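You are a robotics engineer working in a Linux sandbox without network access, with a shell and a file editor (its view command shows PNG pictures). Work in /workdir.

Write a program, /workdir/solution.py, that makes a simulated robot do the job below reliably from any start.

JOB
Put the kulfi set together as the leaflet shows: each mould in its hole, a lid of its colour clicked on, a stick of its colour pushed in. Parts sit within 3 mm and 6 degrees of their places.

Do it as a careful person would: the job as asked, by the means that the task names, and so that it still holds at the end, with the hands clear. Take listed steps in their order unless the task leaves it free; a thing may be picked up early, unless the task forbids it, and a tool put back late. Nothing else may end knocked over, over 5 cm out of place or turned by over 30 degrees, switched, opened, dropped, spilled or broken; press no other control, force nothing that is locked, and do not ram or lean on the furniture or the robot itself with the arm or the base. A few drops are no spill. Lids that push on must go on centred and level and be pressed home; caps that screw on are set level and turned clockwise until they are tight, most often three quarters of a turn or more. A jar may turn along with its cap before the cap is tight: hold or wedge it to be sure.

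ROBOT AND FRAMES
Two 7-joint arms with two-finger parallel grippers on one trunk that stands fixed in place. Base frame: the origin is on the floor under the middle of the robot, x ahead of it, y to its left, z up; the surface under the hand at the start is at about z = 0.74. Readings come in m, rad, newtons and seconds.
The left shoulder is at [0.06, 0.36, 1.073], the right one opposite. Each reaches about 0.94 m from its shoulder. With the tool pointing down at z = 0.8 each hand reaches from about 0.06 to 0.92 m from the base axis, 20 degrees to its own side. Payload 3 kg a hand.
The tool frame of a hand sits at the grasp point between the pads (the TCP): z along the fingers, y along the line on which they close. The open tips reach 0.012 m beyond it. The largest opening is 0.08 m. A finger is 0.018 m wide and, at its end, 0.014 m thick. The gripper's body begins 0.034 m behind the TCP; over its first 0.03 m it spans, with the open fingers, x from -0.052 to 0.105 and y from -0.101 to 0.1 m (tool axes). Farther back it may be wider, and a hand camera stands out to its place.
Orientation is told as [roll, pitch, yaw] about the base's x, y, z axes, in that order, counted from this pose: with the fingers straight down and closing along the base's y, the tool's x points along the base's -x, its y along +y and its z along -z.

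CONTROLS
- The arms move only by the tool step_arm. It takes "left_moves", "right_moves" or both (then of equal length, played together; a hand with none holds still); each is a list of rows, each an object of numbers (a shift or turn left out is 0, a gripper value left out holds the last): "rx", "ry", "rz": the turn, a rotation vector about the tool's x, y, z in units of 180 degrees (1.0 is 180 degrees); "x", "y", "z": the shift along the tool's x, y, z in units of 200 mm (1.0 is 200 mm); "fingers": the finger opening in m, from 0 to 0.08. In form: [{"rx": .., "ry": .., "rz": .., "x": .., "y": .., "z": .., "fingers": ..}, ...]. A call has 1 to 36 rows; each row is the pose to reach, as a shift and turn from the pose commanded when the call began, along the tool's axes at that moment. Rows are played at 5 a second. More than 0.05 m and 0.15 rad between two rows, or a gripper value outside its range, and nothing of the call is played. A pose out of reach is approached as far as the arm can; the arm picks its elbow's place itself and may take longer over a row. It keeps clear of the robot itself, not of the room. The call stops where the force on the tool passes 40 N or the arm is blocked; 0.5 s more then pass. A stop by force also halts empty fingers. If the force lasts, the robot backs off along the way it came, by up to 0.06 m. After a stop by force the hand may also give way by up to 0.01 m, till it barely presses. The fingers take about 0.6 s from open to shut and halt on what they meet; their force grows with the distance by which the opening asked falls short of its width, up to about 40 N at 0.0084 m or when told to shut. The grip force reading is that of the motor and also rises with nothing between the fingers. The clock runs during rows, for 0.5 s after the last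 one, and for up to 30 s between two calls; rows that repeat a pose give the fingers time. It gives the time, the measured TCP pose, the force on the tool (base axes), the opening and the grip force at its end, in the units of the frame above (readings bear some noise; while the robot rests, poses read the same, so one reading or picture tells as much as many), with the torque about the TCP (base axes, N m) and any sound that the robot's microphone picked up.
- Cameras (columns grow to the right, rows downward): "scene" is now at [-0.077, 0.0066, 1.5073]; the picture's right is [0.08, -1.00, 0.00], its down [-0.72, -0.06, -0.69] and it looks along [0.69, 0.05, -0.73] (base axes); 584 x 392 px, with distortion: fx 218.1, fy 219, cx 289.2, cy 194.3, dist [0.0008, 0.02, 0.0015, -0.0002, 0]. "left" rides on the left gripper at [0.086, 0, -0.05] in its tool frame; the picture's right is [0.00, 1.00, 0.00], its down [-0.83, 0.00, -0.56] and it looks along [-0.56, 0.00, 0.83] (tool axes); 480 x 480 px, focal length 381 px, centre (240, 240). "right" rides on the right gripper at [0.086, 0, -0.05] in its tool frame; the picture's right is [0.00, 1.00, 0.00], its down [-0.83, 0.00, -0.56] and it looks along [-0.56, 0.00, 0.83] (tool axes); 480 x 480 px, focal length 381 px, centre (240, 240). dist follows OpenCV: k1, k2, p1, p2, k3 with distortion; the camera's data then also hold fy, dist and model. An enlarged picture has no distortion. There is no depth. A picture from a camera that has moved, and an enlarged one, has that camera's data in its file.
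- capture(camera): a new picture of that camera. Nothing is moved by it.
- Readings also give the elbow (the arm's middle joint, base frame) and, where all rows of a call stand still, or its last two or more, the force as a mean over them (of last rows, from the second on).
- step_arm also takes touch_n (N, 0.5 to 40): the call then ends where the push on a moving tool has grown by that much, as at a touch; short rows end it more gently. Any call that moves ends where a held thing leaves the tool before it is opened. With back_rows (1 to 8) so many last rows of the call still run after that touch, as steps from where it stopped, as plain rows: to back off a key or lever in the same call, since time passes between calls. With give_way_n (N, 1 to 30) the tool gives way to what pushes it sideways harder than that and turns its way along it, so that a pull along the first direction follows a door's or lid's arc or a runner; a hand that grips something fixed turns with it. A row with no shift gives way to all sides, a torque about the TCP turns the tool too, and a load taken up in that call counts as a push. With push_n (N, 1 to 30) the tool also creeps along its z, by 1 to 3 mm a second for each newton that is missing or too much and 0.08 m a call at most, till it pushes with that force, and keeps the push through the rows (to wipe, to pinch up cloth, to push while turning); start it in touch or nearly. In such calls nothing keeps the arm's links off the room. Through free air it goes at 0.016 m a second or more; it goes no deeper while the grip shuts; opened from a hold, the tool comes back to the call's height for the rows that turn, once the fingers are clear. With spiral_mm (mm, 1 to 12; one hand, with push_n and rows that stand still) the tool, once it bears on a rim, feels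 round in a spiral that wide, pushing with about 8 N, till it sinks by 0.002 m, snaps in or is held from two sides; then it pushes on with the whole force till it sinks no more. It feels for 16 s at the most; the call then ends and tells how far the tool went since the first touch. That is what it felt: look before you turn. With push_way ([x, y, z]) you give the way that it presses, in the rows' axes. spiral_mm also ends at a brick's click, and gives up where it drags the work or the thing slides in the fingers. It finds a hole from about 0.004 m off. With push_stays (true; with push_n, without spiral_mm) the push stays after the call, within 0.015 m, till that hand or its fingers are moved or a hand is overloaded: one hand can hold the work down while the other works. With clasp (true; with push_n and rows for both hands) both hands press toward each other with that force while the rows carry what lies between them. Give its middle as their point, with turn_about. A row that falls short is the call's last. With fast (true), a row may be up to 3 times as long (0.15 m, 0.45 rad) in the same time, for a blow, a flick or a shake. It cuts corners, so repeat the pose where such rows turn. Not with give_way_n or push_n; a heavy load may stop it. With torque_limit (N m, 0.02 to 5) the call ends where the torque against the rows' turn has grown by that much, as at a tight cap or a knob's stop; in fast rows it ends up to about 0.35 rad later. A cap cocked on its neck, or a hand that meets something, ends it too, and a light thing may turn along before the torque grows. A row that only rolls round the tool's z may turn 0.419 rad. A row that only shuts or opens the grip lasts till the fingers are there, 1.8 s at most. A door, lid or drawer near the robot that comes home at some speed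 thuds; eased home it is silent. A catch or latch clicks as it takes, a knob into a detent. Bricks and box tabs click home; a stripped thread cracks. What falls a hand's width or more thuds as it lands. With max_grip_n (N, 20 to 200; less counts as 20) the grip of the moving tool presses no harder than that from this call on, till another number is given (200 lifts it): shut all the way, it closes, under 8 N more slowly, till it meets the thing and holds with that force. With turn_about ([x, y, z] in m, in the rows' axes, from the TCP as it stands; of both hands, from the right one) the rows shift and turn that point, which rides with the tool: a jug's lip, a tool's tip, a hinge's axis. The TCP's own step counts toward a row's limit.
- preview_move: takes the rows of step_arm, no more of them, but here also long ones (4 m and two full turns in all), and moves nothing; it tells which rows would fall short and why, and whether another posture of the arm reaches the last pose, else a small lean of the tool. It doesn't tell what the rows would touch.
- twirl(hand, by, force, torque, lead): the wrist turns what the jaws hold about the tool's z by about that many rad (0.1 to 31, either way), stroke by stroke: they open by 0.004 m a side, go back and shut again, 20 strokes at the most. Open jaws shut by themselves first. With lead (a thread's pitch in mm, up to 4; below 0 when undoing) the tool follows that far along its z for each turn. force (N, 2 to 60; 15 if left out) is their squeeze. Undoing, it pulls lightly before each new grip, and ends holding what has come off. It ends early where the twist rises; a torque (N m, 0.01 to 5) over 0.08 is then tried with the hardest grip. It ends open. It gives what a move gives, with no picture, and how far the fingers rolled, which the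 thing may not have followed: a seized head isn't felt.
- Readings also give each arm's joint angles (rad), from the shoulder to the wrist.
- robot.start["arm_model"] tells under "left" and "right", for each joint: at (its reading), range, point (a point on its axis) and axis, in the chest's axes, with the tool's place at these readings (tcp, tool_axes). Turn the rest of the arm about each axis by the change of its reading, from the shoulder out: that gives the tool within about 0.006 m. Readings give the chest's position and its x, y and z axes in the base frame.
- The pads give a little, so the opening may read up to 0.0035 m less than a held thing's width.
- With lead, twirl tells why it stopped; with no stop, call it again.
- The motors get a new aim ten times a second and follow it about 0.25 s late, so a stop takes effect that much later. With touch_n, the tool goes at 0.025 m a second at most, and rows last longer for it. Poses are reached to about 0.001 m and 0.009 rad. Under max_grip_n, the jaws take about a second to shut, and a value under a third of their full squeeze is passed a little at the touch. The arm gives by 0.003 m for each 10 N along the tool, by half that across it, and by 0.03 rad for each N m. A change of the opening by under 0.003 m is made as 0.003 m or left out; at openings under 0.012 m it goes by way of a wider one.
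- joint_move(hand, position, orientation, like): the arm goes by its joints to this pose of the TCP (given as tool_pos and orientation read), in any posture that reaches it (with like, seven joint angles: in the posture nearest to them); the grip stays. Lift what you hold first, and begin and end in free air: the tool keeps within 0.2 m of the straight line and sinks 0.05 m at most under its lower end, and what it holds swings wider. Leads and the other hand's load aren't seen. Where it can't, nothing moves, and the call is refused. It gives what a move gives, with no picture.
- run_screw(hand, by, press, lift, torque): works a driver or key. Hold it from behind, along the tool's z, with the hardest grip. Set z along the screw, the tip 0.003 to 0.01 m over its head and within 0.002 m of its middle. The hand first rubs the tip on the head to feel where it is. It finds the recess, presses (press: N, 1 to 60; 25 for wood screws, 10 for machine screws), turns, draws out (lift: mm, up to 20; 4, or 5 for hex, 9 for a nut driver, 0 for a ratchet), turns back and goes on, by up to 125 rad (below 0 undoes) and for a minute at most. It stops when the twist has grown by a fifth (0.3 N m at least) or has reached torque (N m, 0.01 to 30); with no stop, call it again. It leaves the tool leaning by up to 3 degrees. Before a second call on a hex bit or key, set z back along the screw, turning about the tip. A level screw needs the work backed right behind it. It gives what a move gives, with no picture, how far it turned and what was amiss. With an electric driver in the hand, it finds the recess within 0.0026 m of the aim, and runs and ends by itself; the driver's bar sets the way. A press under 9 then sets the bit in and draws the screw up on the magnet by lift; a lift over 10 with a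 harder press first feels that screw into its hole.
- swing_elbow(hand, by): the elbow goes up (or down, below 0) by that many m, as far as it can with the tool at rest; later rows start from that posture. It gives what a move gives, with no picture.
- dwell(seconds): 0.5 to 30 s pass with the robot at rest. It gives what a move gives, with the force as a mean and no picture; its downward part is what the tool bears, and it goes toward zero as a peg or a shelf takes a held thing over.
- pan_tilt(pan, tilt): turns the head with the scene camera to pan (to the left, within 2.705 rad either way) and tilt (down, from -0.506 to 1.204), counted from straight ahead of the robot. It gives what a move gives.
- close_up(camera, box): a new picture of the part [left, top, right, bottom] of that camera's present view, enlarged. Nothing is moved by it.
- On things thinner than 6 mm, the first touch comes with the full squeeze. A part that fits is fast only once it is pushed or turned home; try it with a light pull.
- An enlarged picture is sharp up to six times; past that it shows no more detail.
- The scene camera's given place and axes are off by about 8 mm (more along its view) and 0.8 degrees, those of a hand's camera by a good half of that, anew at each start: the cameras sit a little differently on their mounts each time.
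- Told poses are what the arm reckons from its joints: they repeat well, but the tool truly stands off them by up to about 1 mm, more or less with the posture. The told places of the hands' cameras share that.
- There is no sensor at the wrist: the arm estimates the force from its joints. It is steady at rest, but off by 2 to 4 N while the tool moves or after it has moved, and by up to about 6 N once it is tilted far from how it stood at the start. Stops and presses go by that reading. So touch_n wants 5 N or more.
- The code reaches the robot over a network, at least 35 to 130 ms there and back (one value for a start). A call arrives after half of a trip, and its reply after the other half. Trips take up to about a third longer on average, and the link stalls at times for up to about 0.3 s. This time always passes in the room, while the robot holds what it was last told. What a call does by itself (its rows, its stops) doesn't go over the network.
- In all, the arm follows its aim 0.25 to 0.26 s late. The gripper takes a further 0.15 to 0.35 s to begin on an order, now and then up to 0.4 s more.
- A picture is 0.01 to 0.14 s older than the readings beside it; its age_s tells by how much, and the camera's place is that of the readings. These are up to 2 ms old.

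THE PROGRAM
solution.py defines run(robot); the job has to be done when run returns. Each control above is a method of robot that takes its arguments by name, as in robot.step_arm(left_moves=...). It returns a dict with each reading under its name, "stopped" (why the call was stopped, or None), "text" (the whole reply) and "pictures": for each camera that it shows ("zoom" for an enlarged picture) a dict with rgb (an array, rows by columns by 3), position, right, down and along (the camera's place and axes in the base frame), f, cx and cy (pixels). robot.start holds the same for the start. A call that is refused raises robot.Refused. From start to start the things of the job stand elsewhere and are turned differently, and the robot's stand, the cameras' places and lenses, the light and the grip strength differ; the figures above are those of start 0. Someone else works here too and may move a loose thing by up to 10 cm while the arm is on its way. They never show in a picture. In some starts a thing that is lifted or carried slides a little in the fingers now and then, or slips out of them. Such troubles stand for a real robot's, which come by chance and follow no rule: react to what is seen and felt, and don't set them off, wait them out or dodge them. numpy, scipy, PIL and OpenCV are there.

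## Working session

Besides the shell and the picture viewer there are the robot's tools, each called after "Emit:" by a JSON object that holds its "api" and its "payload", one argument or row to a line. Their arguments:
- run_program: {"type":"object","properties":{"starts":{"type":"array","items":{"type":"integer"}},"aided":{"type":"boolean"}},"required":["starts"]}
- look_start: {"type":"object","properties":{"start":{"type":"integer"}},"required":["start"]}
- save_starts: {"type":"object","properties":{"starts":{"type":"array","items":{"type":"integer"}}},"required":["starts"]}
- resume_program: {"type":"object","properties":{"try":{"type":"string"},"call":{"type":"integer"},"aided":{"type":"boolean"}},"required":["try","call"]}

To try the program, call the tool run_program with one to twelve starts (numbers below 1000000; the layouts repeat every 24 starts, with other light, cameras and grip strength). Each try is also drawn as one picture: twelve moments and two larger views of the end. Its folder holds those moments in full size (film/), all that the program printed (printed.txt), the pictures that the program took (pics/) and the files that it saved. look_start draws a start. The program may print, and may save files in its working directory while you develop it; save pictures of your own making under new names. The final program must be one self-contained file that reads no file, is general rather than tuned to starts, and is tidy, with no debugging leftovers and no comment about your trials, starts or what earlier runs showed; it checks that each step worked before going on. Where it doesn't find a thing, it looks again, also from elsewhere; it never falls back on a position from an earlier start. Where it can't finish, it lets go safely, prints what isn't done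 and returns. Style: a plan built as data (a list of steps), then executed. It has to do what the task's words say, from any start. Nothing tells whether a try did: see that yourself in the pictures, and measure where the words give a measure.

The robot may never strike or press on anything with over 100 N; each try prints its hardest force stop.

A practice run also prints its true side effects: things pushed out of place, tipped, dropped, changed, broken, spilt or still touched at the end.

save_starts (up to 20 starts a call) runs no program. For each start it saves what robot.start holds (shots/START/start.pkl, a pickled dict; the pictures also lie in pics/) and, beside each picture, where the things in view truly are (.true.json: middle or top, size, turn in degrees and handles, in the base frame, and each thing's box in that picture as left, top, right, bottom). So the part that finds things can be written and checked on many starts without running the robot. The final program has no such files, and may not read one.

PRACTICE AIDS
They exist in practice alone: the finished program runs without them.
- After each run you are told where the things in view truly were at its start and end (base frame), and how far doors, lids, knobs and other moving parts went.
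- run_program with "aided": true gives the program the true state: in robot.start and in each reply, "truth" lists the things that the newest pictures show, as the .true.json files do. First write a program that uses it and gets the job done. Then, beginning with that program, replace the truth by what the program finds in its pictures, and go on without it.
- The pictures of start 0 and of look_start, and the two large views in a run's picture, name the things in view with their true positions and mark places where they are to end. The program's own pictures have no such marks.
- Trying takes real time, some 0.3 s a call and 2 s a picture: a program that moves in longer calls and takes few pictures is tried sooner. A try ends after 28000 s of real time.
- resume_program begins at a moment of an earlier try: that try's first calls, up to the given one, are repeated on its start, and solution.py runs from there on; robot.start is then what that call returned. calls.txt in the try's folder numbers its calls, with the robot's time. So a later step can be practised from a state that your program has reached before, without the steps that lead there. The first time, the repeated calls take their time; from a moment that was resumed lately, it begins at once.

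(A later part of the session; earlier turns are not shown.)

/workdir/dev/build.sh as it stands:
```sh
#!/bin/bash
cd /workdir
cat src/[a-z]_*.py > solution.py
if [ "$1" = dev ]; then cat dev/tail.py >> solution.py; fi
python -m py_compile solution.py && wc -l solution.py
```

```bash
cd /workdir; cat src/d_planner.py src/f_run.py
```

```text
# ---------------------------------------------------------------- planning grasps

WIDE, NARROW = 0.007, 0.004                  # margins between an open finger and the part
STAND_OPENING = 0.055                        # puts a finger in each of two holes
SPREAD = 0.011                               # the opening at which the fingers fill a lid's hollow
NO_GRASP = 8.0                               # more than any grasp costs
TILTS = np.radians(np.arange(-60, 61, 2.5))
YAWS = np.radians(np.arange(0, 360, 10))


def awkwardness(hand, at, yaws, tilts, opening, things):
    """A cost for each pose of the hand: infinite out of reach or in collision, near 0 at ease."""
    axes = tool_axes(yaws, tilts)
    at = np.broadcast_to(at, axes.shape[:-1])
    reach = hand.spare_reach(at, axes)
    roll = np.abs(wrap(yaws - hand.easy_yaw(at)))
    possible = (reach > 0.003) & (roll < ROLL_RANGE - 0.3)
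    room = np.zeros(reach.shape)
    if possible.any():
        tips = at[possible, None] + finger_cloud(opening) @ np.swapaxes(axes[possible], 1, 2)
        room[possible] = np.minimum(hand.room(at[possible], axes[possible], things), clearance(tips, things).min(1))
    cost = (2 * (1 - room / 0.014).clip(0) ** 2 + 2 * (1 - reach / 0.035).clip(0) ** 2
            + 2 * tilts ** 2 + 0.02 * roll ** 2)
    for pose in hand.setbacks:
        unlike = np.sum((axes - pose.axes) ** 2, (-2, -1))
        cost = cost + 0.5 * np.exp(-unlike / 0.3) * (length(at - pose.at) < 0.16)
    return np.where(possible & (room > 0.002), cost, np.inf)


@dataclass
class Grasp:
    hand: Hand
    cost: float
    pose: Pose
    width: float
    load: Thing
    margin: float = WIDE   # below 0, the fingers spread inside the part

    def opening(self, margin=WIDE):
        return self.width + 2 * min(margin, self.margin)


@dataclass
class Transfer:
    """A grasp, and the tool's axes when it has brought the part to the goal."""
    grasp: Grasp
    cost: float
    goal: Thing
    axes: np.ndarray


def grips(part):
    """Where fingers take a part: (point, width, how far beyond the TCP, what the tips stay above, cost)."""
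    ground = heights(part)[0]
    tops = TABLE + np.array([0, HEIGHT["rack"] + 0.001, HEIGHT["stand"] + 0.001])
    ground = next((top for top in tops if abs(top - ground) < 0.005), ground)
    if part.kind == "stick":
        places = [(0.076, 0.0)] if part.level else [(0.076, 0.0), (0.084, 0.5), (0.067, 0.5)]
        return [(part.at(height), 0.013, 0.0, ground, cost) for height, cost in places]
    if part.kind == "mould":
        return [(part.at(0.072), 0.042, 0.0, ground, 0.0) if part.lean < 2.3 else
                (part.at(0.018), 0.031, 0.0, ground, 0.0)]
    if part.lean > FALLEN:
        return [(part.at(0.0055), 0.050, 0.007, ground, 0.0)]
    return [(part.at(0.0085), 0.050, 0.0, ground, 0.0), (part.at(0.015), 0.016, 0.0, ground + 0.010, 1.2)]


def grasps(hand, part, things):
    """For every tilt of the hand, its easiest grasps of the part."""
    tilts = TILTS[::2] if part.lean < FALLEN else TILTS
    if part.level:
        choices = [YAWS]
    else:   # the fingers close across the part's axis
        choices = bearing(part.axis) + np.array([[0], [np.pi]])
    found = []
    for (point, width, depth, ground, extra), yaws in itertools.product(grips(part), choices):
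        axes = tool_axes(yaws, tilts[:, None])
        at = point - depth * axes[..., 2]
        lowest = ground + 0.0018 + 0.012 * np.cos(tilts) + 0.009 * np.abs(np.sin(tilts))
        at[..., 2] = np.maximum(at[..., 2], lowest[:, None])
        for margin, risk in ((WIDE, 0.0), (NARROW, 1.5)):
            costs = awkwardness(hand, at, yaws, tilts[:, None], width + 2 * margin, things) + extra + risk
            for row, column in enumerate(costs.argmin(1)):
                if np.isfinite(costs[row, column]):
                    pose = Pose(at[row, column], axes[row, column])
                    found.append(Grasp(hand, costs[row, column], pose, width, pose.to_tool(part), margin))
            if costs.min() < 1.5:
                break
    return found


def touches(hands, part, tips, tilts, things):
    """For every hand and tilt, the easiest pose that has the shut fingertips at the point `tips`."""
    found = []
    for hand, tilt in itertools.product(hands, tilts):
        axes = tool_axes(YAWS, tilt)
        at = tips - axes @ [0.009 * np.sign(round(tilt, 2)), 0, 0.012]
        costs = awkwardness(hand, at, YAWS, tilt, 0.0, things)
        if np.isfinite(costs.min()):
            pose = Pose(at[costs.argmin()], axes[costs.argmin()])
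            found.append(Grasp(hand, costs.min(), pose, 0.0, pose.to_tool(part), 0.0))
    return found


def rough_grasps(hand, lid, things):
    """Those that only get a lid out of a tight place: from within if it is upturned, by its faces if it is on edge."""
    if lid.lean > np.pi - 0.25:
        inside = touches([hand], lid, lid.at(0.006), [0.0], things)
        return [replace(touch, width=SPREAD, margin=-SPREAD / 2) for touch in inside]
    found = []
    edge = lid.at(LID_PLATE / 2) + RADIUS["lid"] * unit(UP - lid.axis * lid.axis[2] + 1e-9)
    yaws = bearing(lid.axis) + np.array([1, -1]) * np.pi / 2
    for depth, yaw in itertools.product((0.012, 0.008, 0.005, 0.003), yaws) if np.sin(lid.lean) > 0.7 else []:
        pose = Pose(edge + UP * (0.012 - depth), tool_axes(yaw))
        cost = awkwardness(hand, pose.at, np.array([yaw]), 0.0, LID_PLATE + 2 * WIDE, things)[0] - 300 * depth
        found += [Grasp(hand, cost, pose, LID_PLATE + 0.002, pose.to_tool(lid))] if np.isfinite(cost) else []
    return found


@dataclass
class Drag:
    """A touch on a lid, and the shift by which it slides the lid over the table."""
    touch: Grasp
    cost: float
    shift: np.ndarray


def best_drag(hands, lid, things):
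    """The easiest drag to where the lid can be taken, or at least has more room."""
    top = lid.at(HEIGHT["lid"]) if lid.lean < 0.5 else np.r_[lid.middle[:2], heights(lid)[0] + LID_PLATE]
    walls = [thing for thing in things if heights(thing)[1] > top[2]]
    starts = [replace(touch, cost=touch.cost + 60 * length(aside))   # on the boss or, worse, beside it
              for aside in np.vstack([circle(0.004, 0, 4), circle(0.015, -0.004, 6)])
              for touch in touches(hands, lid, top + aside, TILTS[::2], things)]
    starts = sorted(starts, key=lambda touch: touch.cost)[:20]
    found = []
    for yaw, far in itertools.product(YAWS[::2], (0.02, 0.04, 0.07, 0.12)) if starts else []:
        way = np.linspace(0, far, 7)[:, None] * heading(yaw)
        room = clearance(top + way, walls, 0.08)
        if (room[1:] >= np.minimum(room[:-1] + far / 12, RADIUS["lid"] - 0.002)).all() and room[-1] > RADIUS["lid"]:
            costs = [awkwardness(touch.hand, touch.pose.at + way, np.full(7, touch.pose.angles()[0]),
                                 touch.pose.angles()[1], 0.0, things).max(initial=touch.cost) for touch in starts]
            if np.isfinite(min(costs)):
                there = leaning(lid.key, top + way[-1], 0)
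                taking = min((grasp.cost for hand in hands for grasp in grasps(hand, there, things)), default=NO_GRASP)
                found.append(Drag(starts[np.argmin(costs)], min(costs) + taking + 3 * far - 20 * room[-1], way[-1]))
    return cheapest(found)


def best_transfer(options, goal, things):
    """The easiest way to the goal, of which the place and the lean count, with one of the grasps."""
    best = None
    for grasp in sorted(options, key=lambda option: option.cost):
        if best and best.cost < grasp.cost:
            break
        upright = np.arctan2(-grasp.load.axis[0], -grasp.load.axis[2])
        tilt = upright - np.sign(upright) * goal.lean
        if abs(tilt) <= TILTS.max() + 0.1:
            axes = tool_axes(YAWS, tilt)
            at = goal.middle - axes @ grasp.load.middle
            costs = grasp.cost + awkwardness(grasp.hand, at, YAWS, tilt, grasp.opening(NARROW), things)
            k = costs.argmin()
            if costs[k] < (best.cost if best else np.inf):
                axis = heading(YAWS[k]) * np.sign(upright) * np.sin(goal.lean) + UP * np.cos(goal.lean)
                best = Transfer(grasp, costs[k], goal.posed(goal.middle, axis), axes[k])
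    return best


def cheapest(options):
    return min(filter(None, options), key=lambda option: option.cost, default=None)


def stand_rim(foot, yaw):
    """Points round the foot of the stand, for any number of its places."""
    edge = lattice((-STAND_HALF[0], STAND_HALF[0]), (-STAND_HALF[1], STAND_HALF[1]), (0, 0))
    edge = edge[np.isclose(np.abs(edge[:, :2]), STAND_HALF).any(1)][::2]
    return foot[..., None, :] + edge @ np.swapaxes(tool_axes(yaw) @ DOWN, -1, -2)


def stand_way(stand, shift, twist):
    """The stand's places on its way: the feet and the yaws."""
    shares = np.linspace(0, 1, 9)
    return stand.foot + shares[:, None] * shift, stand.yaw + shares * twist


def plan_stand(stand, hands, fixtures, parts):
    """Where both hands reach all holes with ease: the shift, the twist and the parts in the way."""
    steps = np.arange(-12, 13) * 0.015
    moves = np.array([(x, y, 0, twist) for x in steps[steps < 0.05] for y in steps
                      for twist in np.radians(np.arange(-90, 91, 10))])
    holes = np.c_[HOLES, np.zeros(len(HOLES))] @ np.swapaxes(tool_axes(stand.yaw + moves[:, 3]) @ DOWN, 1, 2)
    holes += (stand.foot + moves[:, :3])[:, None]
    costs = 3 * length(moves[:, :3]) + 0.15 * np.abs(moves[:, 3]) + 0.3 * (length(moves) > 1e-6)
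    for hand in hands:
        costs += np.mean(((length((holes - hand.shoulder)[..., :2]) - 0.77).clip(0) / 0.035) ** 2, axis=1)
    rims = stand_rim(stand.foot + moves[:, :3], stand.yaw + moves[:, 3])
    front = min(thing.foot[0] for thing in fixtures + parts) - 0.02
    costs[(clearance(rims, fixtures).min(1) < 0.014) | (rims[..., 0].min(1) < front)] += 1e3
    still = length(moves).argmin()
    best = costs[still] % 1e3, np.zeros(3), 0.0, []
    for k in np.argsort(costs)[:1500]:
        if costs[k] >= best[0]:
            break
        feet, yaws = stand_way(stand, moves[k, :3], moves[k, 3])
        rims = stand_rim(feet, yaws)
        room = clearance(rims, fixtures).min(1)
        if room[1:].min() < min(0.012, room[0]):
            continue
        swept = [replace(stand, foot=foot, axes=turn(UP * yaw)) for foot, yaw in zip(feet[1:], yaws[1:])]
        room = clearance(np.array([part.middle for part in parts]) * [1, 1, 0], swept, 0.1)
        blocking = [part for part, free in zip(parts, room) if free < RADIUS[part.kind] + 0.012]
        if costs[k] + 0.5 * len(blocking) < best[0]:
            best = costs[k] + 0.5 * len(blocking), moves[k, :3], moves[k, 3], blocking
    return best[1:]


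def plan_stand_grasp(stand, shift, twist, hands, things):
    """A hand and its poses that carry the stand along its way by a web between two holes."""
    feet, yaws = stand_way(stand, shift, twist)
    options = []
    for hand, (a, b), sense, tilt in itertools.product(hands, itertools.combinations(HOLES, 2), (1, -1),
                                                       np.radians([0, 10, 20, -10, -20])):
        if length(a - b) < 0.08:
            web = np.r_[(a + b) / 2, HEIGHT["stand"]]
            at = feet + tool_axes(yaws) @ DOWN @ web
            tool_yaws = yaws + bearing(a - b) + sense * np.pi / 2
            rolls = wrap(tool_yaws - hand.easy_yaw(at))
            if np.abs(np.diff(rolls)).max() < 1:
                cost = awkwardness(hand, at, tool_yaws, np.array(tilt), STAND_OPENING, things).max() + 8 * length(web[:2])
                options.append((cost, hand, [Pose(*pose) for pose in zip(at, tool_axes(tool_yaws, tilt))]))
    cost, hand, poses = min(options, key=lambda option: option[0])
    if not np.isfinite(cost):
        raise Trouble("no hand can take the stand")
    return hand, poses


# ---------------------------------------------------------------- the plan

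ATTEMPTS = 10   # at each step


@dataclass
class Step:
    text: str
    action: callable
    part: tuple = ()   # the kind and colour of the part that it fits
    needed: bool = True   # else the job goes on if it fails
    done: bool = False
    failures: int = 0

    def is_done(self, job):
        return self.part in job.home if self.part else self.done or (self.failures >= ATTEMPTS and not self.needed)


def make_plan(colours):
    """The leaflet's steps: moulds, lids, sticks; of each the far row, then the near one, from the right."""
    order = colours[2::-1] + colours[:2:-1]
    return [Step("draw the stand into reach", Job.draw_stand_near, needed=False),
            Step("clear the room round the stand", Job.clear_stand, needed=False),
            *[Step(f"fit the {colour} {kind}", Job.assemble, (kind, colour)) for kind in KINDS for colour in order],
            Step("check the finished set", Job.check_set)]


def next_step(job, remaining):
    """The first open step.  A part that gives trouble waits for the others of its kind, unless it is held."""
    first, hand = remaining[0], job.holder()
    alike = [step for step in remaining if step is first or (first.part and step.part[:1] == first.part[:1])]
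    return min((step for step in alike if step.failures < ATTEMPTS), default=None,
               key=lambda step: -1 if hand and hand.load.key == step.part else step.failures // 3)


def carry_out(job, plan):
    """Does the steps, and does again what has come undone; gives those that stay open."""
    look_again = False
    while True:
        remaining = [step for step in plan if not step.is_done(job)]
        step = remaining and next_step(job, remaining)
        if not step:
            return remaining
        try:
            if look_again:
                job.find_all(job.survey())
                look_again = False
            else:
                step.action(job, *step.part)
                step.done = True
        except (Trouble, job.robot.Refused) as trouble:
            print(f"{step.text}: {trouble}")
            step.failures += 1
            job.busy.setbacks.append(job.busy.pose)
            job.busy.mishaps += 1
            look_again = job.spots.size > 0 and (isinstance(trouble, Moved) or step.failures > 1)


def run(robot):
    job = Job(robot)
    remaining = carry_out(job, [Step("find the set and read the leaflet", Job.learn_table)])
    remaining = remaining or carry_out(job, make_plan(job.colours))
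    remaining += carry_out(job, [Step("let go and take the hands away", Job.withdraw)])
    print("Not done: " + "; ".join(step.text for step in remaining) if remaining else "The kulfi set is put together.")
```

```bash
cd /workdir; sed -n 1,300p src/e_job.py
```

```text
# ---------------------------------------------------------------- looking at the table

# Views of the whole table, for the left hand: the camera's x and y, the yaw and the tilt (degrees).
SURVEY = [(0.46, 0.00, 0, -14), (0.62, 0.06, 0, -2), (0.62, 0.15, 10, -14), (0.62, 0.34, 0, -14),
          (0.50, 0.50, -10, -14), (0.44, 0.26, 0, -14)]
# Views round a point: yaw and tilt (degrees), how far to miss it (ahead, left), the tool's height.
ROUND_VIEWS = [(-70, 0, -0.03, 0, 0.15), (-30, -20, 0, 0.04, 0.16), (0, 12, -0.05, -0.03, 0.15),
               (35, -20, 0.02, -0.03, 0.19), (70, 0, 0, 0.03, 0.14), (0, 0, -0.06, 0, 0.21)]
IN_SEAT = [0.0007, 0.0007, 0.004, 0.02, 0.02, 0]
KINDS = list(SHAPES)


class Bench:
    """What is known of the table, and the ways to find it out."""

    def __init__(self, robot):
        self.robot = robot
        self.hands = [Hand(robot, "left"), Hand(robot, "right")]
        self.stand = self.rack = self.leaflet = None
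        self.colours = []               # of the holes, in the order of HOLES
        self.parts = {}                 # those in sight that no hand holds, by kind and colour
        self.home = set()
        self.spots = np.zeros((0, 3))   # places on the table where a part may be put down
        self.busy = self.hands[0]       # the hand that was last sent somewhere
        self.surveys = 0
        self.surveyed = False           # nothing has been touched since the last survey

    def things(self, but=None):
        things = [self.stand, self.rack, self.leaflet, *self.parts.values()]
        return [thing for thing in things if thing and thing.key != but]

    def loose(self, *kinds):
        return [part for key, part in self.parts.items() if key not in self.home and part.kind in kinds]

    def round_seat(self, key):
        """The things that a hand has to keep clear of when it fits the part."""
        return [thing for thing in self.things(but=key) if thing.colour != key[1] or thing.key not in self.home]

    def holder(self):
        return next((hand for hand in self.hands if hand.load), None)

    def seat(self, key):
        kind, colour = key
        foot = self.stand.to_base(np.r_[HOLES[self.colours.index(colour)], SEATED_FOOT[kind]])
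        return Thing(kind, colour, foot, sunk=0.0 if kind == "lid" else ENTRY[kind])

    def stands_in_seat(self, key):
        """Whether the part has entered its seat, so that it only wants pressing."""
        if key not in self.parts or key in self.home or self.parts[key].lean > FALLEN:
            return False
        off = self.parts[key].foot - self.seat(key).foot
        return length(off[:2]) < 0.005 and off[2] < ENTRY[key[0]] / 2

    def count_home(self, key):
        self.home.add(key)
        self.parts[key] = self.seat(key)

    def set_stand(self, stand):
        self.stand = replace(stand, foot=np.r_[stand.foot[:2], TABLE], axes=turn(UP * stand.yaw))
        self.parts.update({key: self.seat(key) for key in self.home})

    def face_stand(self):
        """The empty stand is alike both ways round: the leaflet's top row is to go to its far side."""
        if not self.home and self.stand.axes[0, 1] < 0:
            self.set_stand(replace(self.stand, axes=turn(UP * np.pi) @ self.stand.axes))

    def park(self, hand):
        """Takes a hand out of the way; with a load it stays over the table."""
        rest = np.array([0.36, 0.55 * hand.sign, 1.12])
        if hand.load:
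            rest = self.spots[length(self.spots - [0.6, 0.48 * hand.sign, TABLE]).argmin()] + 0.26 * UP
        if length(hand.pose.at - rest) > 0.02:
            hand.travel(Pose(rest, DOWN), self.things())
            if hand.winding > 0.4:
                hand.unwind()

    def travel(self, hand, goal, fingers=None):
        self.park(self.hands[hand is self.hands[0]])
        if hand.winding > 1.4:
            self.park(hand)
        self.busy = hand
        hand.travel(goal, self.things(), fingers)

    def look(self, hand):
        return hand.look(self.things())

    def survey(self):
        """Pictures of the whole table, each time from somewhat else."""
        ahead, lift = [(0.0, 0), (0.04, 6), (-0.04, -8)][self.surveys % 3]
        self.surveys += 1
        views = []
        for hand in sorted(self.hands, key=lambda hand: -hand.pose.at[0]):
            for x, y, yaw, tilt in SURVEY:
                axes = tool_axes(np.radians(yaw) * hand.sign, np.radians(tilt + lift))
                camera = np.array([x + ahead, 0.02 + y * hand.sign, 1.21])
                self.travel(hand, hand.in_reach(Pose(camera - axes @ CAMERA_AT, axes)), None if hand.load else 0.08)
                views.append(hand.look([]))
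        return views

    def look_round(self, point, hand=None):
        """Close pictures of a point from several sides."""
        hand = hand or min(self.hands, key=lambda hand: length(point - hand.shoulder) + 0.15 * bool(hand.load))
        views = []
        for yaw, tilt, ahead, left, height in ROUND_VIEWS:
            yaw = np.clip(np.radians(yaw), *(hand.easy_yaw(point) + np.radians([-120, 120])))
            axes = tool_axes(yaw, np.radians(tilt))
            sight, camera = axes @ CAMERA_AXES[:, 2], axes @ CAMERA_AT
            at = point + turn(UP * yaw) @ [ahead, left, 0] - camera
            at += sight * (TABLE + height - at[2]) / sight[2]
            for back in (0.0, 0.04, 0.08, 0.14):
                pose = hand.over(Pose(at - back * unit(at - hand.shoulder), axes), floor_over(self.things()))
                if min(hand.spare_reach(pose.at, axes), hand.room(pose.at, axes, self.things())) > 0.013:
                    self.travel(hand, pose, None if hand.load else 0.08)
                    views.append(self.look(hand))
                    break
        return views

    def learn_table(self):
        """Calibrates the hand cameras on what they see, reads the leaflet and finds the set."""
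        far = self.survey()
        stand = find_stand(far)
        maps = paint_maps(far, [stand])
        parts = [find_upright(key, far, maps) for key in itertools.product(KINDS[:2], COLOURS)]
        parts = [part for part in parts if part]
        if not parts:
            raise Trouble("no parts are in sight")
        close = []
        for hand in self.hands[::-1]:
            nearest = min(parts, key=lambda part: length(part.foot - [0.62, 0.27 * hand.sign, TABLE]))
            close.append(self.look_round(nearest.middle, hand))
        views = far + close[0] + close[1]
        things = fit([stand] + parts, views, resting, (0.012, 0.008, 0.005, 0.003, 0.0015, 0.001), mounts=True)
        for own in close:
            supports = [thing.support for thing in fit(things, own, resting, (0.003, 0.0015, 0.001, 0.001), mounts=True)]
            if sum(share > 0.7 for share in supports) < 2:
                raise Trouble("the cameras could not be calibrated")

        readings = [reading for reading in map(read_leaflet, views) if reading]
        if not readings or any(colours != readings[0][0] for colours, _ in readings):
            raise Trouble("the leaflet could not be read")
        self.colours, self.leaflet = readings[0]
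        self.set_stand(things[0])
        self.parts = {}
        self.find_all(far, KINDS)
        self.spots = find_spots(far, self.things())

    def find_all(self, views, from_afar=("mould", "stick")):
        """Makes sure of everything that is known, and looks for the rest.

        A lid that may have fallen wants a close look: from afar it is alike either way up.
        """
        self.rack = find_rack(views)
        self.find_stand_again(views)
        for view in views:
            view.scene = [self.stand, self.rack]
        for part in fit(self.loose(*KINDS), views, resting) if self.loose(*KINDS) else []:
            self.parts[part.key] = part
            if part.support < SURE:
                del self.parts[part.key]
        if self.home:
            self.inspect_stand()
        maps = paint_maps(views, self.things())
        for key in self.missing():
            part = key[0] in from_afar and find_upright(key, views, maps)
            if part and part.support > (SURE if key[0] == "stick" else 0.65):
                self.parts[key] = part
        for key in self.missing():
            self.search(key, views)
        self.surveyed = True

    def missing(self):
        held = [hand.load.key for hand in self.hands if hand.load]
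        return [key for key in itertools.product(KINDS, COLOURS) if key not in self.parts and key not in held]

    def find_stand_again(self, views):
        """Of its old place and the likeliest new one, either way round, the one that it and its parts bear out."""
        found = find_stand(views)
        options = []
        for stand in (self.stand, found, replace(found, axes=turn(UP * np.pi) @ found.axes)):
            self.set_stand(stand)
            for view in views:
                view.scene = [self.stand] + [self.seat(key) for key in self.home]
            self.set_stand(fit([self.stand], views, resting, (0.003, 0.0015, 0.001))[0])
            seated = [support(self.seat(key), views, 0.003) for key in self.home]
            options.append((self.stand.support + sum(seated), self.stand))
        evidence, stand = max(options, key=lambda option: option[0])
        self.set_stand(stand)
        self.face_stand()
        if evidence < SURE:
            raise Moved("the stand was not found")

    def inspect_stand(self):
        """Looks at each stack from its top down: which parts are home, and which stand loosely in their seats."""
        views = self.look_round(self.stand.at(0.09))
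        self.find_stand_again(views)
        for key in itertools.product(KINDS[::-1], COLOURS):
            seat, lid = self.seat(key), self.parts.get(("lid", key[1]))
            covered = length(lid.foot - seat.at(0.08)) < 0.06 if lid else ("lid", key[1]) in self.missing()
            if (key[0] == "mould" and key in self.home and covered) or key not in self.home.union(self.missing()):
                continue
            for view in views:
                view.scene = [self.stand] + [self.seat(other) for other in self.home]
            guesses = [replace(seat, foot=seat.foot + UP * rise) for rise in (0.0, 0.005, 0.010)]
            part = max(fit(guesses, views, IN_SEAT, (0.003, 0.0015, 0.001)), key=lambda guess: snugness(guess, views))
            rise = part.foot[2] - seat.foot[2]
            if part.support < SURE or rise > 0.004:
                self.home.discard(key)
                self.parts.pop(key, None)
            if part.support > 0.7 and rise < ENTRY[key[0]] / 2 and key not in self.home:
                self.parts[key] = part

    def search(self, key, views):
        """Looks closely at each unexplained spot of the part's colour."""
        best = None
        for point in find_paint(key[1], views, paint_maps(views, self.things())):
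            close = self.look_round(point)
            part = find_fallen(key, point, close, paint_maps(close, self.things()))
            if part and part.support > (best.support if best else 0.7):
                best = part
            if best and best.support > 0.88:
                break
        if best:
            self.parts[key] = best

    def sight(self, hand, thing, needed=True):
        """The thing as a new picture shows it.  Unless it is needed, it may be hidden."""
        view = self.look(hand)
        if not needed and view.shows(np.vstack(pieces(thing)), thing.key).mean() < 0.4:
            return thing
        seen = fit([thing], [view], close_by)[0]
        if seen.support < SURE:
            raise Moved(f"the {thing.name} is not where it was")
        view.scene = self.things(but=thing.key) + [seen]
        if needed and not self.surveyed and stray_paint(view, seen.middle):
            raise Moved(f"something has come near the {thing.name}")
        return seen

    def measure_seat(self, key, view):
        """Where the part has to go: a mould by the stand, the others by the part that takes them."""
        seat = self.seat(key)
        below = self.stand if key[0] == "mould" else self.seat((KINDS[KINDS.index(key[0]) - 1], key[1]))
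        seen = fit([below], [view], close_by)[0]
        if seen.support < SURE:
            raise Moved(f"the {below.name} is not where it was")
        if not self.surveyed and stray_paint(view, seat.middle):
            raise Moved(f"something has come near the seat of the {seat.name}")
        if key[0] == "mould":
            self.set_stand(seen)
        return replace(seat, foot=seen.to_base((seat.foot - below.foot) @ below.axes))


# ---------------------------------------------------------------- handling

GRIP_FORCE = {"mould": 28, "lid": 200, "stick": 200}           # N; 200 is the full squeeze
GIRTH = {"mould": 0.96, "lid": 1.0, "stick": 1.0}              # the thin moulds give in that grip
PRESS_FORCE = {"mould": 10, "lid": 26, "stick": 14}
LOOK_HEIGHT = {"mould": 0.107, "lid": 0.075, "stick": 0.107}   # of a held part over its seat
EASY = 1.0                                                     # the most that an easy grasp costs
# The leans at which a part may be let go on the table; what lies upside down is first laid on its side.
RESTS = {"mould": np.radians([0, 92.5]), "lid": np.radians([0, 20, 92.5]), "stick": [np.pi / 2]}
# Where a part is tried in turn: off its measured seat, along the hand's heading and across it.
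TRIES = 0.001 * np.array([(0, 0), (0, 0), (-1, 0), (1, 0), (0, 1), (0, -1), (-2, 0), (2, 0)])


class Job(Bench):
    """The ways to take parts and to fit them."""

    def backed(self, hand, pose, height):
        """The pose drawn back along the fingers, to where the camera sees its place from above the things."""
        height = max(height, hand.over(pose, floor_over(self.things())).at[2] - pose.at[2])
        return hand.in_reach(pose.shifted(pose.axes[:, 2] * height / pose.axes[2, 2]))

    def rise(self, hand):
        hand.go([hand.over(hand.pose, floor_over(self.things()))], step=0.025)

    def pick(self, grasp):
        hand, pose, part = grasp.hand, grasp.pose, self.parts[grasp.load.key]
        self.travel(hand, self.backed(hand, pose, 0.09), grasp.opening())
        for stage, height in enumerate((max(heights(part)[1] + 0.028, pose.at[2]), pose.at[2], None)):
            seen = self.sight(hand, part, needed=stage == 0)
            between = (pose.at - part.foot) @ part.axis
            pose = pose.shifted((seen.at(between) - part.at(between)) * [1, 1, 0])
            part = self.parts[part.key] = seen
            if height:
                hand.lower(pose.at_height(height))
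        if length((pose.at - hand.pose.at)[:2]) > 0.001:
            hand.lower(pose.at_height(hand.pose.at[2]))
        self.surveyed = False
        hand.fingers(0.0 if grasp.margin > 0 else 2 * SPREAD, GRIP_FORCE[part.kind])
        if not -0.005 < (hand.gap - grasp.width) * np.sign(grasp.margin) < 0.002:
            hand.fingers(grasp.opening())
            raise Moved(f"the fingers did not close on the {part.name}")
        load = hand.pose.to_tool(replace(self.parts.pop(part.key), sunk=0.0, girth=GIRTH[part.kind]))
        load.foot[1] -= load.at(between)[1]
        hand.load, hand.grasp, hand.mishaps = load, grasp, 0
        self.rise(hand)
        hand.measure_load(self.look(hand))

    def release(self, hand):
        part, hand.load = replace(hand.held, girth=1.0), None
```

```bash
cd /workdir; sed -n 300,600p src/e_job.py
```

```text
        part, hand.load = replace(hand.held, girth=1.0), None
        self.parts[part.key] = part
        hand.fingers(hand.grasp.opening(NARROW))
        self.rise(hand)

    def put_down(self, transfer):
        """Sets the load down on the table."""
        hand, goal = transfer.grasp.hand, transfer.goal
        self.travel(hand, self.backed(hand, hand.placing(goal, transfer.axes), 0.09))
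        view = self.look(hand)
        hand.measure_load(view)
        if not self.surveyed and stray_paint(view, goal.middle):
            raise Moved(f"something lies where the {goal.name} was to go")
        pose = hand.placing(goal, transfer.axes)
        hand.lower(pose.shifted(0.008 * UP))
        hand.follow([pose.shifted(-0.006 * UP)], step=0.0012, touch_n=TOUCH)
        self.surveyed = False
        self.release(hand)
        self.parts[goal.key] = self.sight(hand, settled(goal))

    def let_go(self, hand):
        """Leaves the load, however it is held, on the freest spot of the table, to be found anew."""
        room = clearance(self.spots, self.things(), 0.14) - 0.1 * length(self.spots - self.stand.foot)
        room -= length((self.spots - hand.shoulder)[:, :2]) > 0.75
        pose = Pose(self.spots[room.argmax()], DOWN)
        self.travel(hand, hand.over(pose, floor_over(self.things())))
        hand.follow([hand.over(pose, TABLE - 0.01)], step=0.01, touch_n=TOUCH)
        key = hand.load.key
        self.release(hand)
        raise Moved(f"the {self.parts.pop(key).name} had to be left in the open")

    def insert(self, transfer):
        """Lines the load up with its seat, lowers it in, presses it home and looks at it."""
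        hand, key = transfer.grasp.hand, transfer.goal.key
        kind = key[0]
        yaw = turn(UP * bearing(transfer.axes[:, 1]))
        for ahead, across in TRIES:
            look = self.backed(hand, hand.placing(self.seat(key), transfer.axes), LOOK_HEIGHT[kind])
            if kind == "stick":   # so that it does not show against its own lid
                look = hand.in_reach(look.shifted(0.035 * yaw[:, 0] * np.sign(yaw[:, 0] @ (hand.shoulder - look.at))))
            self.travel(hand, look)
            view = self.look(hand)
            hand.measure_load(view)
            seat = self.measure_seat(key, view)
            pose = hand.placing(seat, transfer.axes).shifted(yaw @ [across, ahead, 0])
            if angle_between(pose.axes[:, 2], transfer.axes[:, 2]) > 0.1:
                return   # it has turned in the fingers, so the way has to be planned anew
            hover = pose.shifted(UP * (ENTRY[kind] + 0.008))
            hand.go([pose.at_height(hand.pose.at[2])], step=0.02)
            if hand.follow([hover], touch_n=TOUCH):
                continue
            view = self.look(hand)
            if kind == "lid" and support(view.held, [view]) < SURE:
                continue   # it has slid on the way down
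            if hand.follow([hover, hover, pose.shifted(-0.016 * UP)], step=0.01, touch_n=TOUCH):
                if hand.held.foot[2] - seat.foot[2] < ENTRY[kind] / 2:
                    break
        else:
            raise Trouble(f"the {seat.name} does not go in")
        self.surveyed = False
        clicked = self.press(hand, PRESS_FORCE[kind])
        self.release(hand)
        if self.height_over_seat(hand, seat) < 0.0025 and (clicked or kind != "lid"):
            self.count_home(key)

    def height_over_seat(self, hand, part):
        """Looks at a part that has been pressed."""
        part = self.parts[part.key] = fit([part], [self.look(hand)], IN_SEAT)[0]
        if part.support < SURE:
            raise Moved(f"the {part.name} does not show in its seat")
        return part.foot[2] - self.seat(part.key).foot[2]

    @staticmethod
    def press(hand, force):
        """Presses straight down; tells whether a click has been heard."""
        heard = hand.heard
        hand.follow([hand.pose.shifted(-0.03 * UP)], step=0.0015, touch_n=force)
        return "snap" in heard + hand.heard

    def press_from_above(self, part):
        """Presses a part home with the shut fingertips."""
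        best = cheapest(touches(self.hands, part, part.at(HEIGHT[part.kind]), TILTS[::2], self.things(but=part.key)))
        if not best:
            raise Trouble(f"no hand can press the {part.name}")
        hand = best.hand
        self.travel(hand, self.backed(hand, best.pose, 0.06), 0.0)
        seen = self.sight(hand, part)
        hand.lower(best.pose.shifted(seen.foot - part.foot + 0.006 * UP))
        self.press(hand, PRESS_FORCE[part.kind] + 6)
        self.rise(hand)
        hand.fingers(0.08)
        if self.height_over_seat(hand, replace(seen, foot=np.r_[seen.foot[:2], self.seat(part.key).foot[2]])) < 0.004:
            self.count_home(part.key)

    def drag(self, drag):
        """Sets the shut fingertips on a lid and slides it along; it has to be found anew."""
        hand, pose, lid = drag.touch.hand, drag.touch.pose, self.parts[drag.touch.load.key]
        self.travel(hand, self.backed(hand, pose, 0.09), 0.08)
        pose = pose.shifted((self.sight(hand, lid).middle - lid.middle) * [1, 1, 0])
        hand.fingers(0.0)
        hand.lower(pose.at_height(heights(lid)[1] + 0.025))
        self.surveyed = False
        del self.parts[lid.key]
        if hand.follow([pose.shifted(-0.02 * UP)], step=0.002, touch_n=TOUCH):
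            pressed = hand.pose.shifted(-0.0025 * UP)
            hand.follow([pressed] * 3 + [pressed.shifted(drag.shift)], step=0.005, touch_n=3 * TOUCH)
        self.rise(hand)
        raise Moved(f"the {lid.name} had to be pushed")

    # ------------------------------------------------------------ choosing the way

    def grasps(self, key, things, ways=grasps):
        hand = self.holder()
        if hand:
            return [replace(hand.grasp, cost=0.0, pose=hand.pose, load=hand.load)]
        if key not in self.parts:
            raise Moved(f"the {key[1]} {key[0]} is not in sight")
        snug = [replace(thing, girth=0.88) if thing.key in self.home else thing for thing in things]
        for near in (things, snug):   # if need be, the seated parts give way a little
            found = [grasp for hand in self.hands for grasp in ways(hand, self.parts[key], near)]
            if found:
                break
        return found

    def detour(self, key, future=()):
        """The easiest transfer to a free spot of the table from where the part can go on."""
        things = self.things(but=key)
        options = self.grasps(key, things)
        if not options:
            return None
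        later = things + list(future)
        room = clearance(self.spots, later, 0.14)
        spans = np.array([length((self.spots - hand.shoulder)[:, :2]) for hand in self.hands])
        found = []
        for lean in RESTS[key[0]]:
            if any(found) or (key in self.parts and lean > max(RESTS[key[0]][0], self.parts[key].lean - 0.3)):
                break
            for hand, span in zip(self.hands, spans):
                own = [grasp for grasp in options if grasp.hand is hand]
                merit = room - 0.3 * (spans.max(0) - 0.76).clip(0) - 0.3 * (span - 0.7).clip(0)
                merit[(span > 0.77) | (room < RADIUS[key[0]] + 0.025)] = -np.inf
                for _ in range(4 if own else 0):
                    spot = self.spots[merit.argmax()]
                    there = np.isfinite(merit.max()) and best_transfer(own, leaning(key, spot, lean), things)
                    if there:
                        again = [grasp for other in self.hands for grasp in grasps(other, settled(there.goal), later)]
                        then = (leaning(key, spot, RESTS[key[0]][-2]) if lean > np.pi / 2 else
                                leaning(key, spot, 0) if future else self.seat(key))
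                        onward = best_transfer(again, then, self.round_seat(key))
                        found.append(onward and replace(there, cost=there.cost + onward.cost + 1))
                    merit[length(self.spots - spot) < 0.07] = -np.inf
        return cheapest(found)

    def move_aside(self, key, future=()):
        for _ in range(2):
            transfer = self.detour(key, future)
            if not transfer:
                self.bring_out(key)
                raise Trouble(f"found no way to move the {key[1]} {key[0]} aside")
            if self.holder():
                return self.put_down(transfer)
            self.pick(transfer.grasp)

    def make_way(self, parts, gone, coming):
        """Moves aside those of the parts that are far harder to take once things have gone and come."""
        for part in parts:
            now = self.things(but=part.key)
            then = [thing for thing in now if thing.key not in gone]
            then += [thing for thing in coming if thing.key != part.key]
            easiest = [min((grasp.cost for grasp in self.grasps(part.key, things)), default=np.inf)
                       for things in (now, then)]
            if easiest[1] > max(EASY, easiest[0] + 0.5) and self.detour(part.key, coming):
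                self.move_aside(part.key, coming)
            elif np.isinf(easiest[1]):
                self.bring_out(part.key)

    def free_hands(self, but=None):
        """Puts down what is held; the part `but` is kept if it shows in the fingers and gives little trouble."""
        hand = self.holder()
        if not hand:
            return
        self.park(hand)
        try:
            hand.measure_load(self.look(hand))
        except Trouble:
            self.let_go(hand)
        if hand.mishaps > 3:
            self.let_go(hand)
        if hand.load.key != but:
            transfer = self.detour(hand.load.key)
            self.put_down(transfer) if transfer else self.let_go(hand)

    def bring_out(self, key):
        """Gets a lid or a fallen part, for which there is no planned way, out into the open if it can."""
        part, things = self.parts.get(key) or self.holder().held, self.things(but=key)
        if part.kind != "lid" and part.lean < FALLEN:
            return
        grasp = cheapest(self.grasps(key, things))
        if not grasp and part.kind == "lid":
            grasp = cheapest(self.grasps(key, things, rough_grasps))
        if grasp:
            if not self.holder():
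                self.pick(grasp)
            self.let_go(grasp.hand)
        drag = part.kind == "lid" and best_drag(self.hands, part, things)
        if drag:
            self.drag(drag)

    # ------------------------------------------------------------ the steps

    def draw_stand_near(self):
        """Brings the stand to where both hands reach its holes, if they do not already."""
        self.free_hands()
        fixtures = [self.rack, self.leaflet] + self.loose("stick")
        for _ in range(len(self.parts)):
            shift, twist, blocking = plan_stand(self.stand, self.hands, fixtures, self.loose("mould", "lid"))
            way = [replace(self.stand, foot=foot, axes=turn(UP * yaw))
                   for foot, yaw in zip(*stand_way(self.stand, shift, twist))][2::2]
            if not blocking:
                break
            self.move_aside(blocking[0].key, way)
        if length(shift) + abs(twist) < 1e-6:
            return
        self.make_way(self.loose("mould", "lid"), [], way)
        hand, poses = plan_stand_grasp(self.stand, shift, twist, self.hands, self.things(but=self.stand.key))
        held = poses[0].to_tool(self.stand)
        self.travel(hand, self.backed(hand, poses[0], 0.10), STAND_OPENING)
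        stand = self.stand
        for height in (0.03, 0.0):
            stand = self.sight(hand, stand)
            axes = stand.axes @ held.axes.T
            hand.lower(Pose(stand.foot - axes @ held.foot, axes).at_height(poses[0].at[2] + height))
        self.surveyed = False
        hand.fingers(0.0)
        if not 0.029 < hand.gap < 0.040:
            hand.fingers(STAND_OPENING)
            raise Moved("the fingers did not close on the stand")
        try:
            hand.go([pose.shifted(0.004 * UP) for pose in [hand.pose] + poses[1:]], step=0.015)
            hand.follow([hand.pose.shifted(-0.012 * UP)], step=0.0015, touch_n=TOUCH)
        finally:
            self.set_stand(hand.pose.to_base(held))
            hand.fingers(STAND_OPENING)
        hand.go([hand.pose.shifted(0.1 * UP)], step=0.025)
        self.set_stand(self.sight(hand, self.stand))
        self.face_stand()

    def clear_stand(self):
        """Moves away the parts that the filled stand would keep the hands from."""
        self.free_hands()
        moulds, lids = ([self.seat((kind, colour)) for colour in self.colours] for kind in KINDS[:2])
        self.make_way(self.loose("lid"), [mould.key for mould in moulds], moulds + lids)
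        self.make_way(self.loose("mould"), [], moulds)

    def assemble(self, kind, colour):
        key = kind, colour
        self.free_hands(but=key)
        for _ in range(12):
            if self.stands_in_seat(key):
                self.press_from_above(self.parts[key])
            if key in self.home:
                return
            direct = best_transfer(self.grasps(key, self.things(but=key)), self.seat(key), self.round_seat(key))
            transfer = direct if direct and direct.cost < 2.0 else cheapest([direct, self.detour(key)])
            if not transfer:
                self.bring_out(key)
                break
            if not self.holder():
                self.pick(transfer.grasp)
            elif transfer is direct:
                self.insert(transfer)
            else:
                self.put_down(transfer)
        raise Trouble(f"found no way to bring the {colour} {kind} to its seat")

    def check_set(self):
        """Looks the finished set over from all round."""
        count = len(self.home)
        self.inspect_stand()
        if len(self.home) < count:
            raise Moved("a part is no longer in its seat")

    def withdraw(self):
        self.free_hands()
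        for hand in self.hands:
            self.park(hand)
```

```bash
cd /workdir; dev/build.sh dev; (timeout 560 python dev/t24.py 2>&1 | cut -c1-220)
```

```text
2066 solution.py
0 ['STAND'] 17s
1 ['STAND', 'pick green lid 0.9 ins 0.0', 'pick yellow lid 1.7 ins 0.9', 'pick red lid 1.0 ins 0.7'] 16s
2 ['pick blue lid 0.0 PUT 1.0', 'STAND'] 18s
3 ['STAND'] 17s
4 ['STAND', 'pick blue lid 2.4b ins 0.1'] 21s
Traceback (most recent call last):
  File "/workdir/dev/t24.py", line 42, in <module>
    t0=time.time(); j=setup(d); print(s,dry(j),'%.0fs'%(time.time()-t0),flush=True)
                                        ~~~^^^
  File "/workdir/dev/t24.py", line 26, in dry
    try: step.action(j,*step.part)
         ~~~~~~~~~~~^^^^^^^^^^^^^^
  File "<string>", line 1879, in assemble
  File "<string>", line 1804, in free_hands
  File "<string>", line 1396, in park
  File "<string>", line 1080, in travel
  File "<string>", line 1036, in go
  File "<string>", line 1027, in follow
  File "<string>", line 927, in _play
AttributeError: 'FakeRobot' object has no attribute 'step_arm'
```

```bash
cd /workdir; cat dev/tail.py; cat dev/lib.py | head -60; ls runs | tr '\n' ' '
```

```text
# ================= dev logging (not in the final program)
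import pickle, time, sys
np.set_printoptions(precision=1, suppress=True, linewidth=200)
_T = {}; _S = dict(clock=0, pic=0, depth=0); _VIEWS = []
import builtins
_LINES = []
def _log(*a): _LINES.append(" ".join(map(str, (f"[{_S['clock']:.0f}s p{_S['pic']}]", *a))))
def print(*a):
    _log('!!', *a)
    if a[0].startswith(('END', 'Not done')): builtins.print(_LINES[-1][:110])
def _true(thing):
    return _T.get("kulfi stand" if thing.kind == "stand" else thing.name)
def _err(thing):
    t = _true(thing)
    return "" if t is None else f"err{(thing.middle - t['centre']) * 1e3}"
class _Robot:
    def __init__(s, r): s.r = r; s.start = r.start; s.Refused = r.Refused
    def __getattr__(s, name):
        def call(**kw):
            o = getattr(s.r, name)(**kw)
            if 'clock' in o: _S['clock'] = o['clock']
            if name == 'capture':
                _S['pic'] += 1; _T.clear()
                for t in o.get('truth') or []: _T[t['name']] = t
            if name == 'step_arm':
                side = 'left' if 'left_moves' in kw else 'right'
                for l in o['text'].split('\n'):
                    if 'out of reach' in l: _log('   SHORT', l[:4], l[l.find('('):], o[side + '_joint angles'], o[side + '_tool_pos'], o[side + '_orientation'])
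                if (o['stopped'] or o.get('heard')):
                    st = (o['stopped'] or '')
                    st = 'touch' if 'as much as was asked' in st else st
                    _log('   stop', st, kw.get('touch_n'), 'heard', o.get('heard'), 'z %.4f' % o[side + '_tool_pos'][2], 'F', o[side + '_contact_force'], 'gap', o[side + '_finger_gap'])
            return o
        return call
def _wrap(cls, name, before=None, after=None):
    f = getattr(cls, name)
    def g(*a, **k):
        if before: before(*a, **k)
        r = f(*a, **k)
        if after: after(r, *a, **k)
        return r
    setattr(cls, name, g)
def _ang(axes):
    y, p, r = Rotation.from_matrix(axes @ DOWN).as_euler('ZYX', degrees=True); return f"yaw {y:.0f} tilt {-p:.0f}"
_wrap(Job, 'pick', before=lambda j, g: _log('PICK', g.load.name, g.hand.side, 'cost %.2f' % g.cost, 'w %.0f' % (g.width * 1e3), 'at', j.parts[g.load.key].foot * 1e3, 'lean %.0f' % np.degrees(j.parts[g.load.key].lean), _ang(g.pose.axes)))
_wrap(Hand, 'unwind', before=lambda h: _log('   unwind', h.side, h.joints))
def _fo(r, h, poses, **k):
    if len(poses) == 3 and k.get('touch_n'): _log('   servo hover', (_S['from'] - poses[0].at) * 1e3, 'end', (h.pose.at - poses[2].at)[:2] * 1e3)
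_wrap(Hand, 'follow', before=lambda h, *a, **k: _S.update({'from': h.pose.at}), after=_fo)
_wrap(Job, 'insert', before=lambda j, t: _log(' INSERT cost %.2f' % t.cost, t.goal.foot * 1e3, _ang(t.axes)))
_wrap(Job, 'put_down', before=lambda j, t: _log(' PUT cost %.2f' % t.cost, t.goal.foot * 1e3, 'lean %.0f' % np.degrees(t.goal.lean), _ang(t.axes)))
_wrap(Job, 'let_go', before=lambda j, h: print(' LET GO', h.load.name))
_wrap(Job, 'drag', before=lambda j, d: print(' DRAG', d.touch.load.name, d.touch.hand.side, 'cost %.1f' % d.cost, _ang(d.touch.pose.axes), j.parts[d.touch.load.key].middle * 1e3, 'by', d.shift * 1e3))
_wrap(Job, 'press_from_above', before=lambda j, p: print(' PRESS ABOVE', p.name, p.foot * 1e3))
_wrap(Bench, 'sight', after=lambda r, j, hand, thing, **k: _log('   sight', thing.name, 'sup %.2f' % r.support, 'shift', (r.foot - thing.foot) * 1e3, _err(r)))
def _ml(r, hand, view):
    d = (hand.load.foot - _S['load'].foot) * 1e3
    _log('   load sup %.2f' % hand.load.support, 'moved %.1f' % length(d), 'foot', hand.load.foot * 1e3, 'axis', np.degrees(hand.load.axis[:2]), _err(hand.held))
_wrap(Hand, 'measure_load', before=lambda hand, view: _S.update(load=hand.load), after=_ml)
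_wrap(Bench, 'measure_seat', after=lambda r, j, key, view: _log('   seat off', (r.foot - j.seat(key).foot) * 1e3, _err(r)[:0]))
_wrap(Bench, 'find_all', before=lambda j, v, *a: _log('FIND ALL'), after=lambda r, j, v, *a: _log('   found; weak', [(t.name, round(float(t.support), 2)) for t in [j.stand, j.rack] + j.loose(*KINDS) if t.support < 0.7], 'missing', j.missing(), 'home', len(j.home)))
def _se(r, j, key, v):
    p = j.parts.get(key); t = p and _true(p)
    print('SEARCH', key, p and ('sup %.2f lean %.0f' % (p.support, np.degrees(p.lean)), p.middle * 1e3, _err(p), t and t.get('tilt')))
_wrap(Bench, 'search', after=_se)
_fit = fit
def fit(things, views, slack, *a, **k):
    r = _fit(things, views, slack, *a, **k)
    if slack is IN_SEAT: _log('   seated sup %.2f' % r[0].support, (r[0].foot - things[0].foot) * 1e3, 'lean %.1f' % np.degrees(r[0].lean))
    return r
_plan_stand = plan_stand
def plan_stand(*a):
    r = _plan_stand(*a); _log('STAND', a[0].foot * 1e3, '%.0f' % np.degrees(a[0].yaw), 'shift', r[0] * 1e3, 'twist %.0f' % np.degrees(r[1]), [p.name for p in r[2]]); return r
_look = Hand.look
def _look2(hand, scene):
    v = _look(hand, scene); _VIEWS.append(dict(n=_S['pic'], side=hand.side, gap=hand.gap, mount=hand.mount.copy(), load=hand.load and vars(hand.load).copy(), truth=dict(_T), things=[vars(t).copy() for t in _S['job'].things()])); return v
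Hand.look = _look2
_make_plan = make_plan
def make_plan(colours):
    j = _S['job']
    _log('LEARNT', colours, [(h.mount * 1e3).round(1).tolist() for h in j.hands]); _log('   sup', [round(float(t.support), 2) for t in j.things()])
    pickle.dump([vars(t) for t in j.things()], open('things.pkl', 'wb'))
    return _make_plan(colours)
_wrap(Bench, '__init__', after=lambda r, j, robot: _S.update(job=j))
_run = run
def run(robot):
    t0 = time.process_time()
    try:
        _run(_Robot(robot))
    finally:
        pickle.dump(_VIEWS, open('views.pkl', 'wb')); print('END cpu %.0f' % (time.process_time() - t0), 'home', len(_S['job'].home))
        open('log.txt', 'w').write("\n".join(_LINES) + "\n")
import sys,pickle,time,glob,json,os
exec(''.join(open(f).read() for f in sorted(glob.glob('/workdir/src/[a-z]_*.py'))))
np.set_printoptions(precision=2,suppress=True,linewidth=170)
class Run:
    def __init__(s,name):
        s.dir=glob.glob(f'/workdir/runs/{name}*')[0]
        s.V=pickle.load(open(s.dir+'/views.pkl','rb'))
        s.files=[f for f in sorted(glob.glob(s.dir+'/pics/*.png'),key=lambda f:int(os.path.basename(f).split('_')[0])) if not os.path.basename(f).startswith('000_')]
    def view(s,n,mount=None):
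        e=s.V[n-1]; f=s.files[n-1]; p=json.load(open(f[:-3]+'json')); p['rgb']=cv2.imread(f)[...,::-1]
        return View(p,(e['mount'].copy() if mount is None else mount),e['gap'],list(s.things(n).values()),s.load(n))
    def mounts(s): return {e['side']:e['mount'].copy() for e in s.V}
    def things(s,n): return {t.name:t for t in (Thing(**d) for d in s.V[n-1]['things'])}
    def load(s,n): return s.V[n-1]['load'] and Thing(**s.V[n-1]['load'])
    def truth(s,n): return s.V[n-1]['truth']
def overlay(v,things,scale=1,reach=0.001,tag=''):
    im=cv2.resize(np.uint8(np.clip(v.rgb*110,0,255))[...,::-1],None,fx=scale,fy=scale,interpolation=cv2.INTER_CUBIC).copy()
    for t in things:
        if t.kind in('rack','leaflet'): continue
        P,n,o,ok=find_edges(t,v,reach)
        if len(P)==0: continue
        for p,k in zip(v.project(P),ok):
            cv2.circle(im,tuple(np.int32(np.round((p+0.5)*scale-0.5))),1,(255,255,0) if k else (0,0,255),-1)
    im=im[::-1,::-1].copy(); cv2.putText(im,str(tag),(5,im.shape[0]-8),0,0.6,(0,255,255),1)
    return im
def sheet(ims,n=3,name='v'):
    ims=list(ims)
    while len(ims)%n: ims.append(np.zeros_like(ims[0]))
    cv2.imwrite(f'/workdir/dev/{name}.png',np.vstack([np.hstack(ims[i:i+n]) for i in range(0,len(ims),n)]))
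002_start1 004_start0 005_start0 006_start0 007_start0 008_start0 008_start1 008_start2 008_start3 009_start0 010_start1 010_start2 010_start3 010_start4 010_start5 010_start6 011_start0 011_start1 011_start2 011_start3 011_start4 011_start5 012_start4 013_start5 014_start5 015_start5 016_start0 016_start1 016_start2 016_start3 016_start4 016_start5 017_start1 017_start2 017_start5 017_start6 017_start7 017_start8 018_start2 018_start5 019_start1 019_start10 019_start6 019_start7 019_start8 019_start9 020_start10 021_start11 021_start12 021_start13 021_start14 021_start15 021_start16 021_start17 022_start16 022_start18 022_start19 022_start20 022_start21 022_start22 022_start23 023_start20 023_start21 024_start20 025_start20 026_start24 026_start25 026_start27 026_start28 026_start35 026_start36 026_start40 026_start45 027_start16 028_start16 029_start30 029_start34 029_start37 029_start41 029_start42 029_start59 029_start60 029_start64 030_start48 030_start51 030_start53 030_start55 030_start56 030_start57 030_start62 030_start63 031_start65 031_start66 031_start67 031_start68 031_start69 031_start70 031_start71 031_start72 032_start73 032_start74 033_start66 033_start68 033_start71 033_start75 033_start76 033_start77 033_start78 033_start79 034_start77 035_start80 035_start81 035_start82 035_start83 035_start84 035_start85 035_start86 035_start87 036_start80 037_start83 038_start65 039_start85 040_start83 041_start83 042_start85 043_start83 044_start87 045_start67 046_start85 
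```

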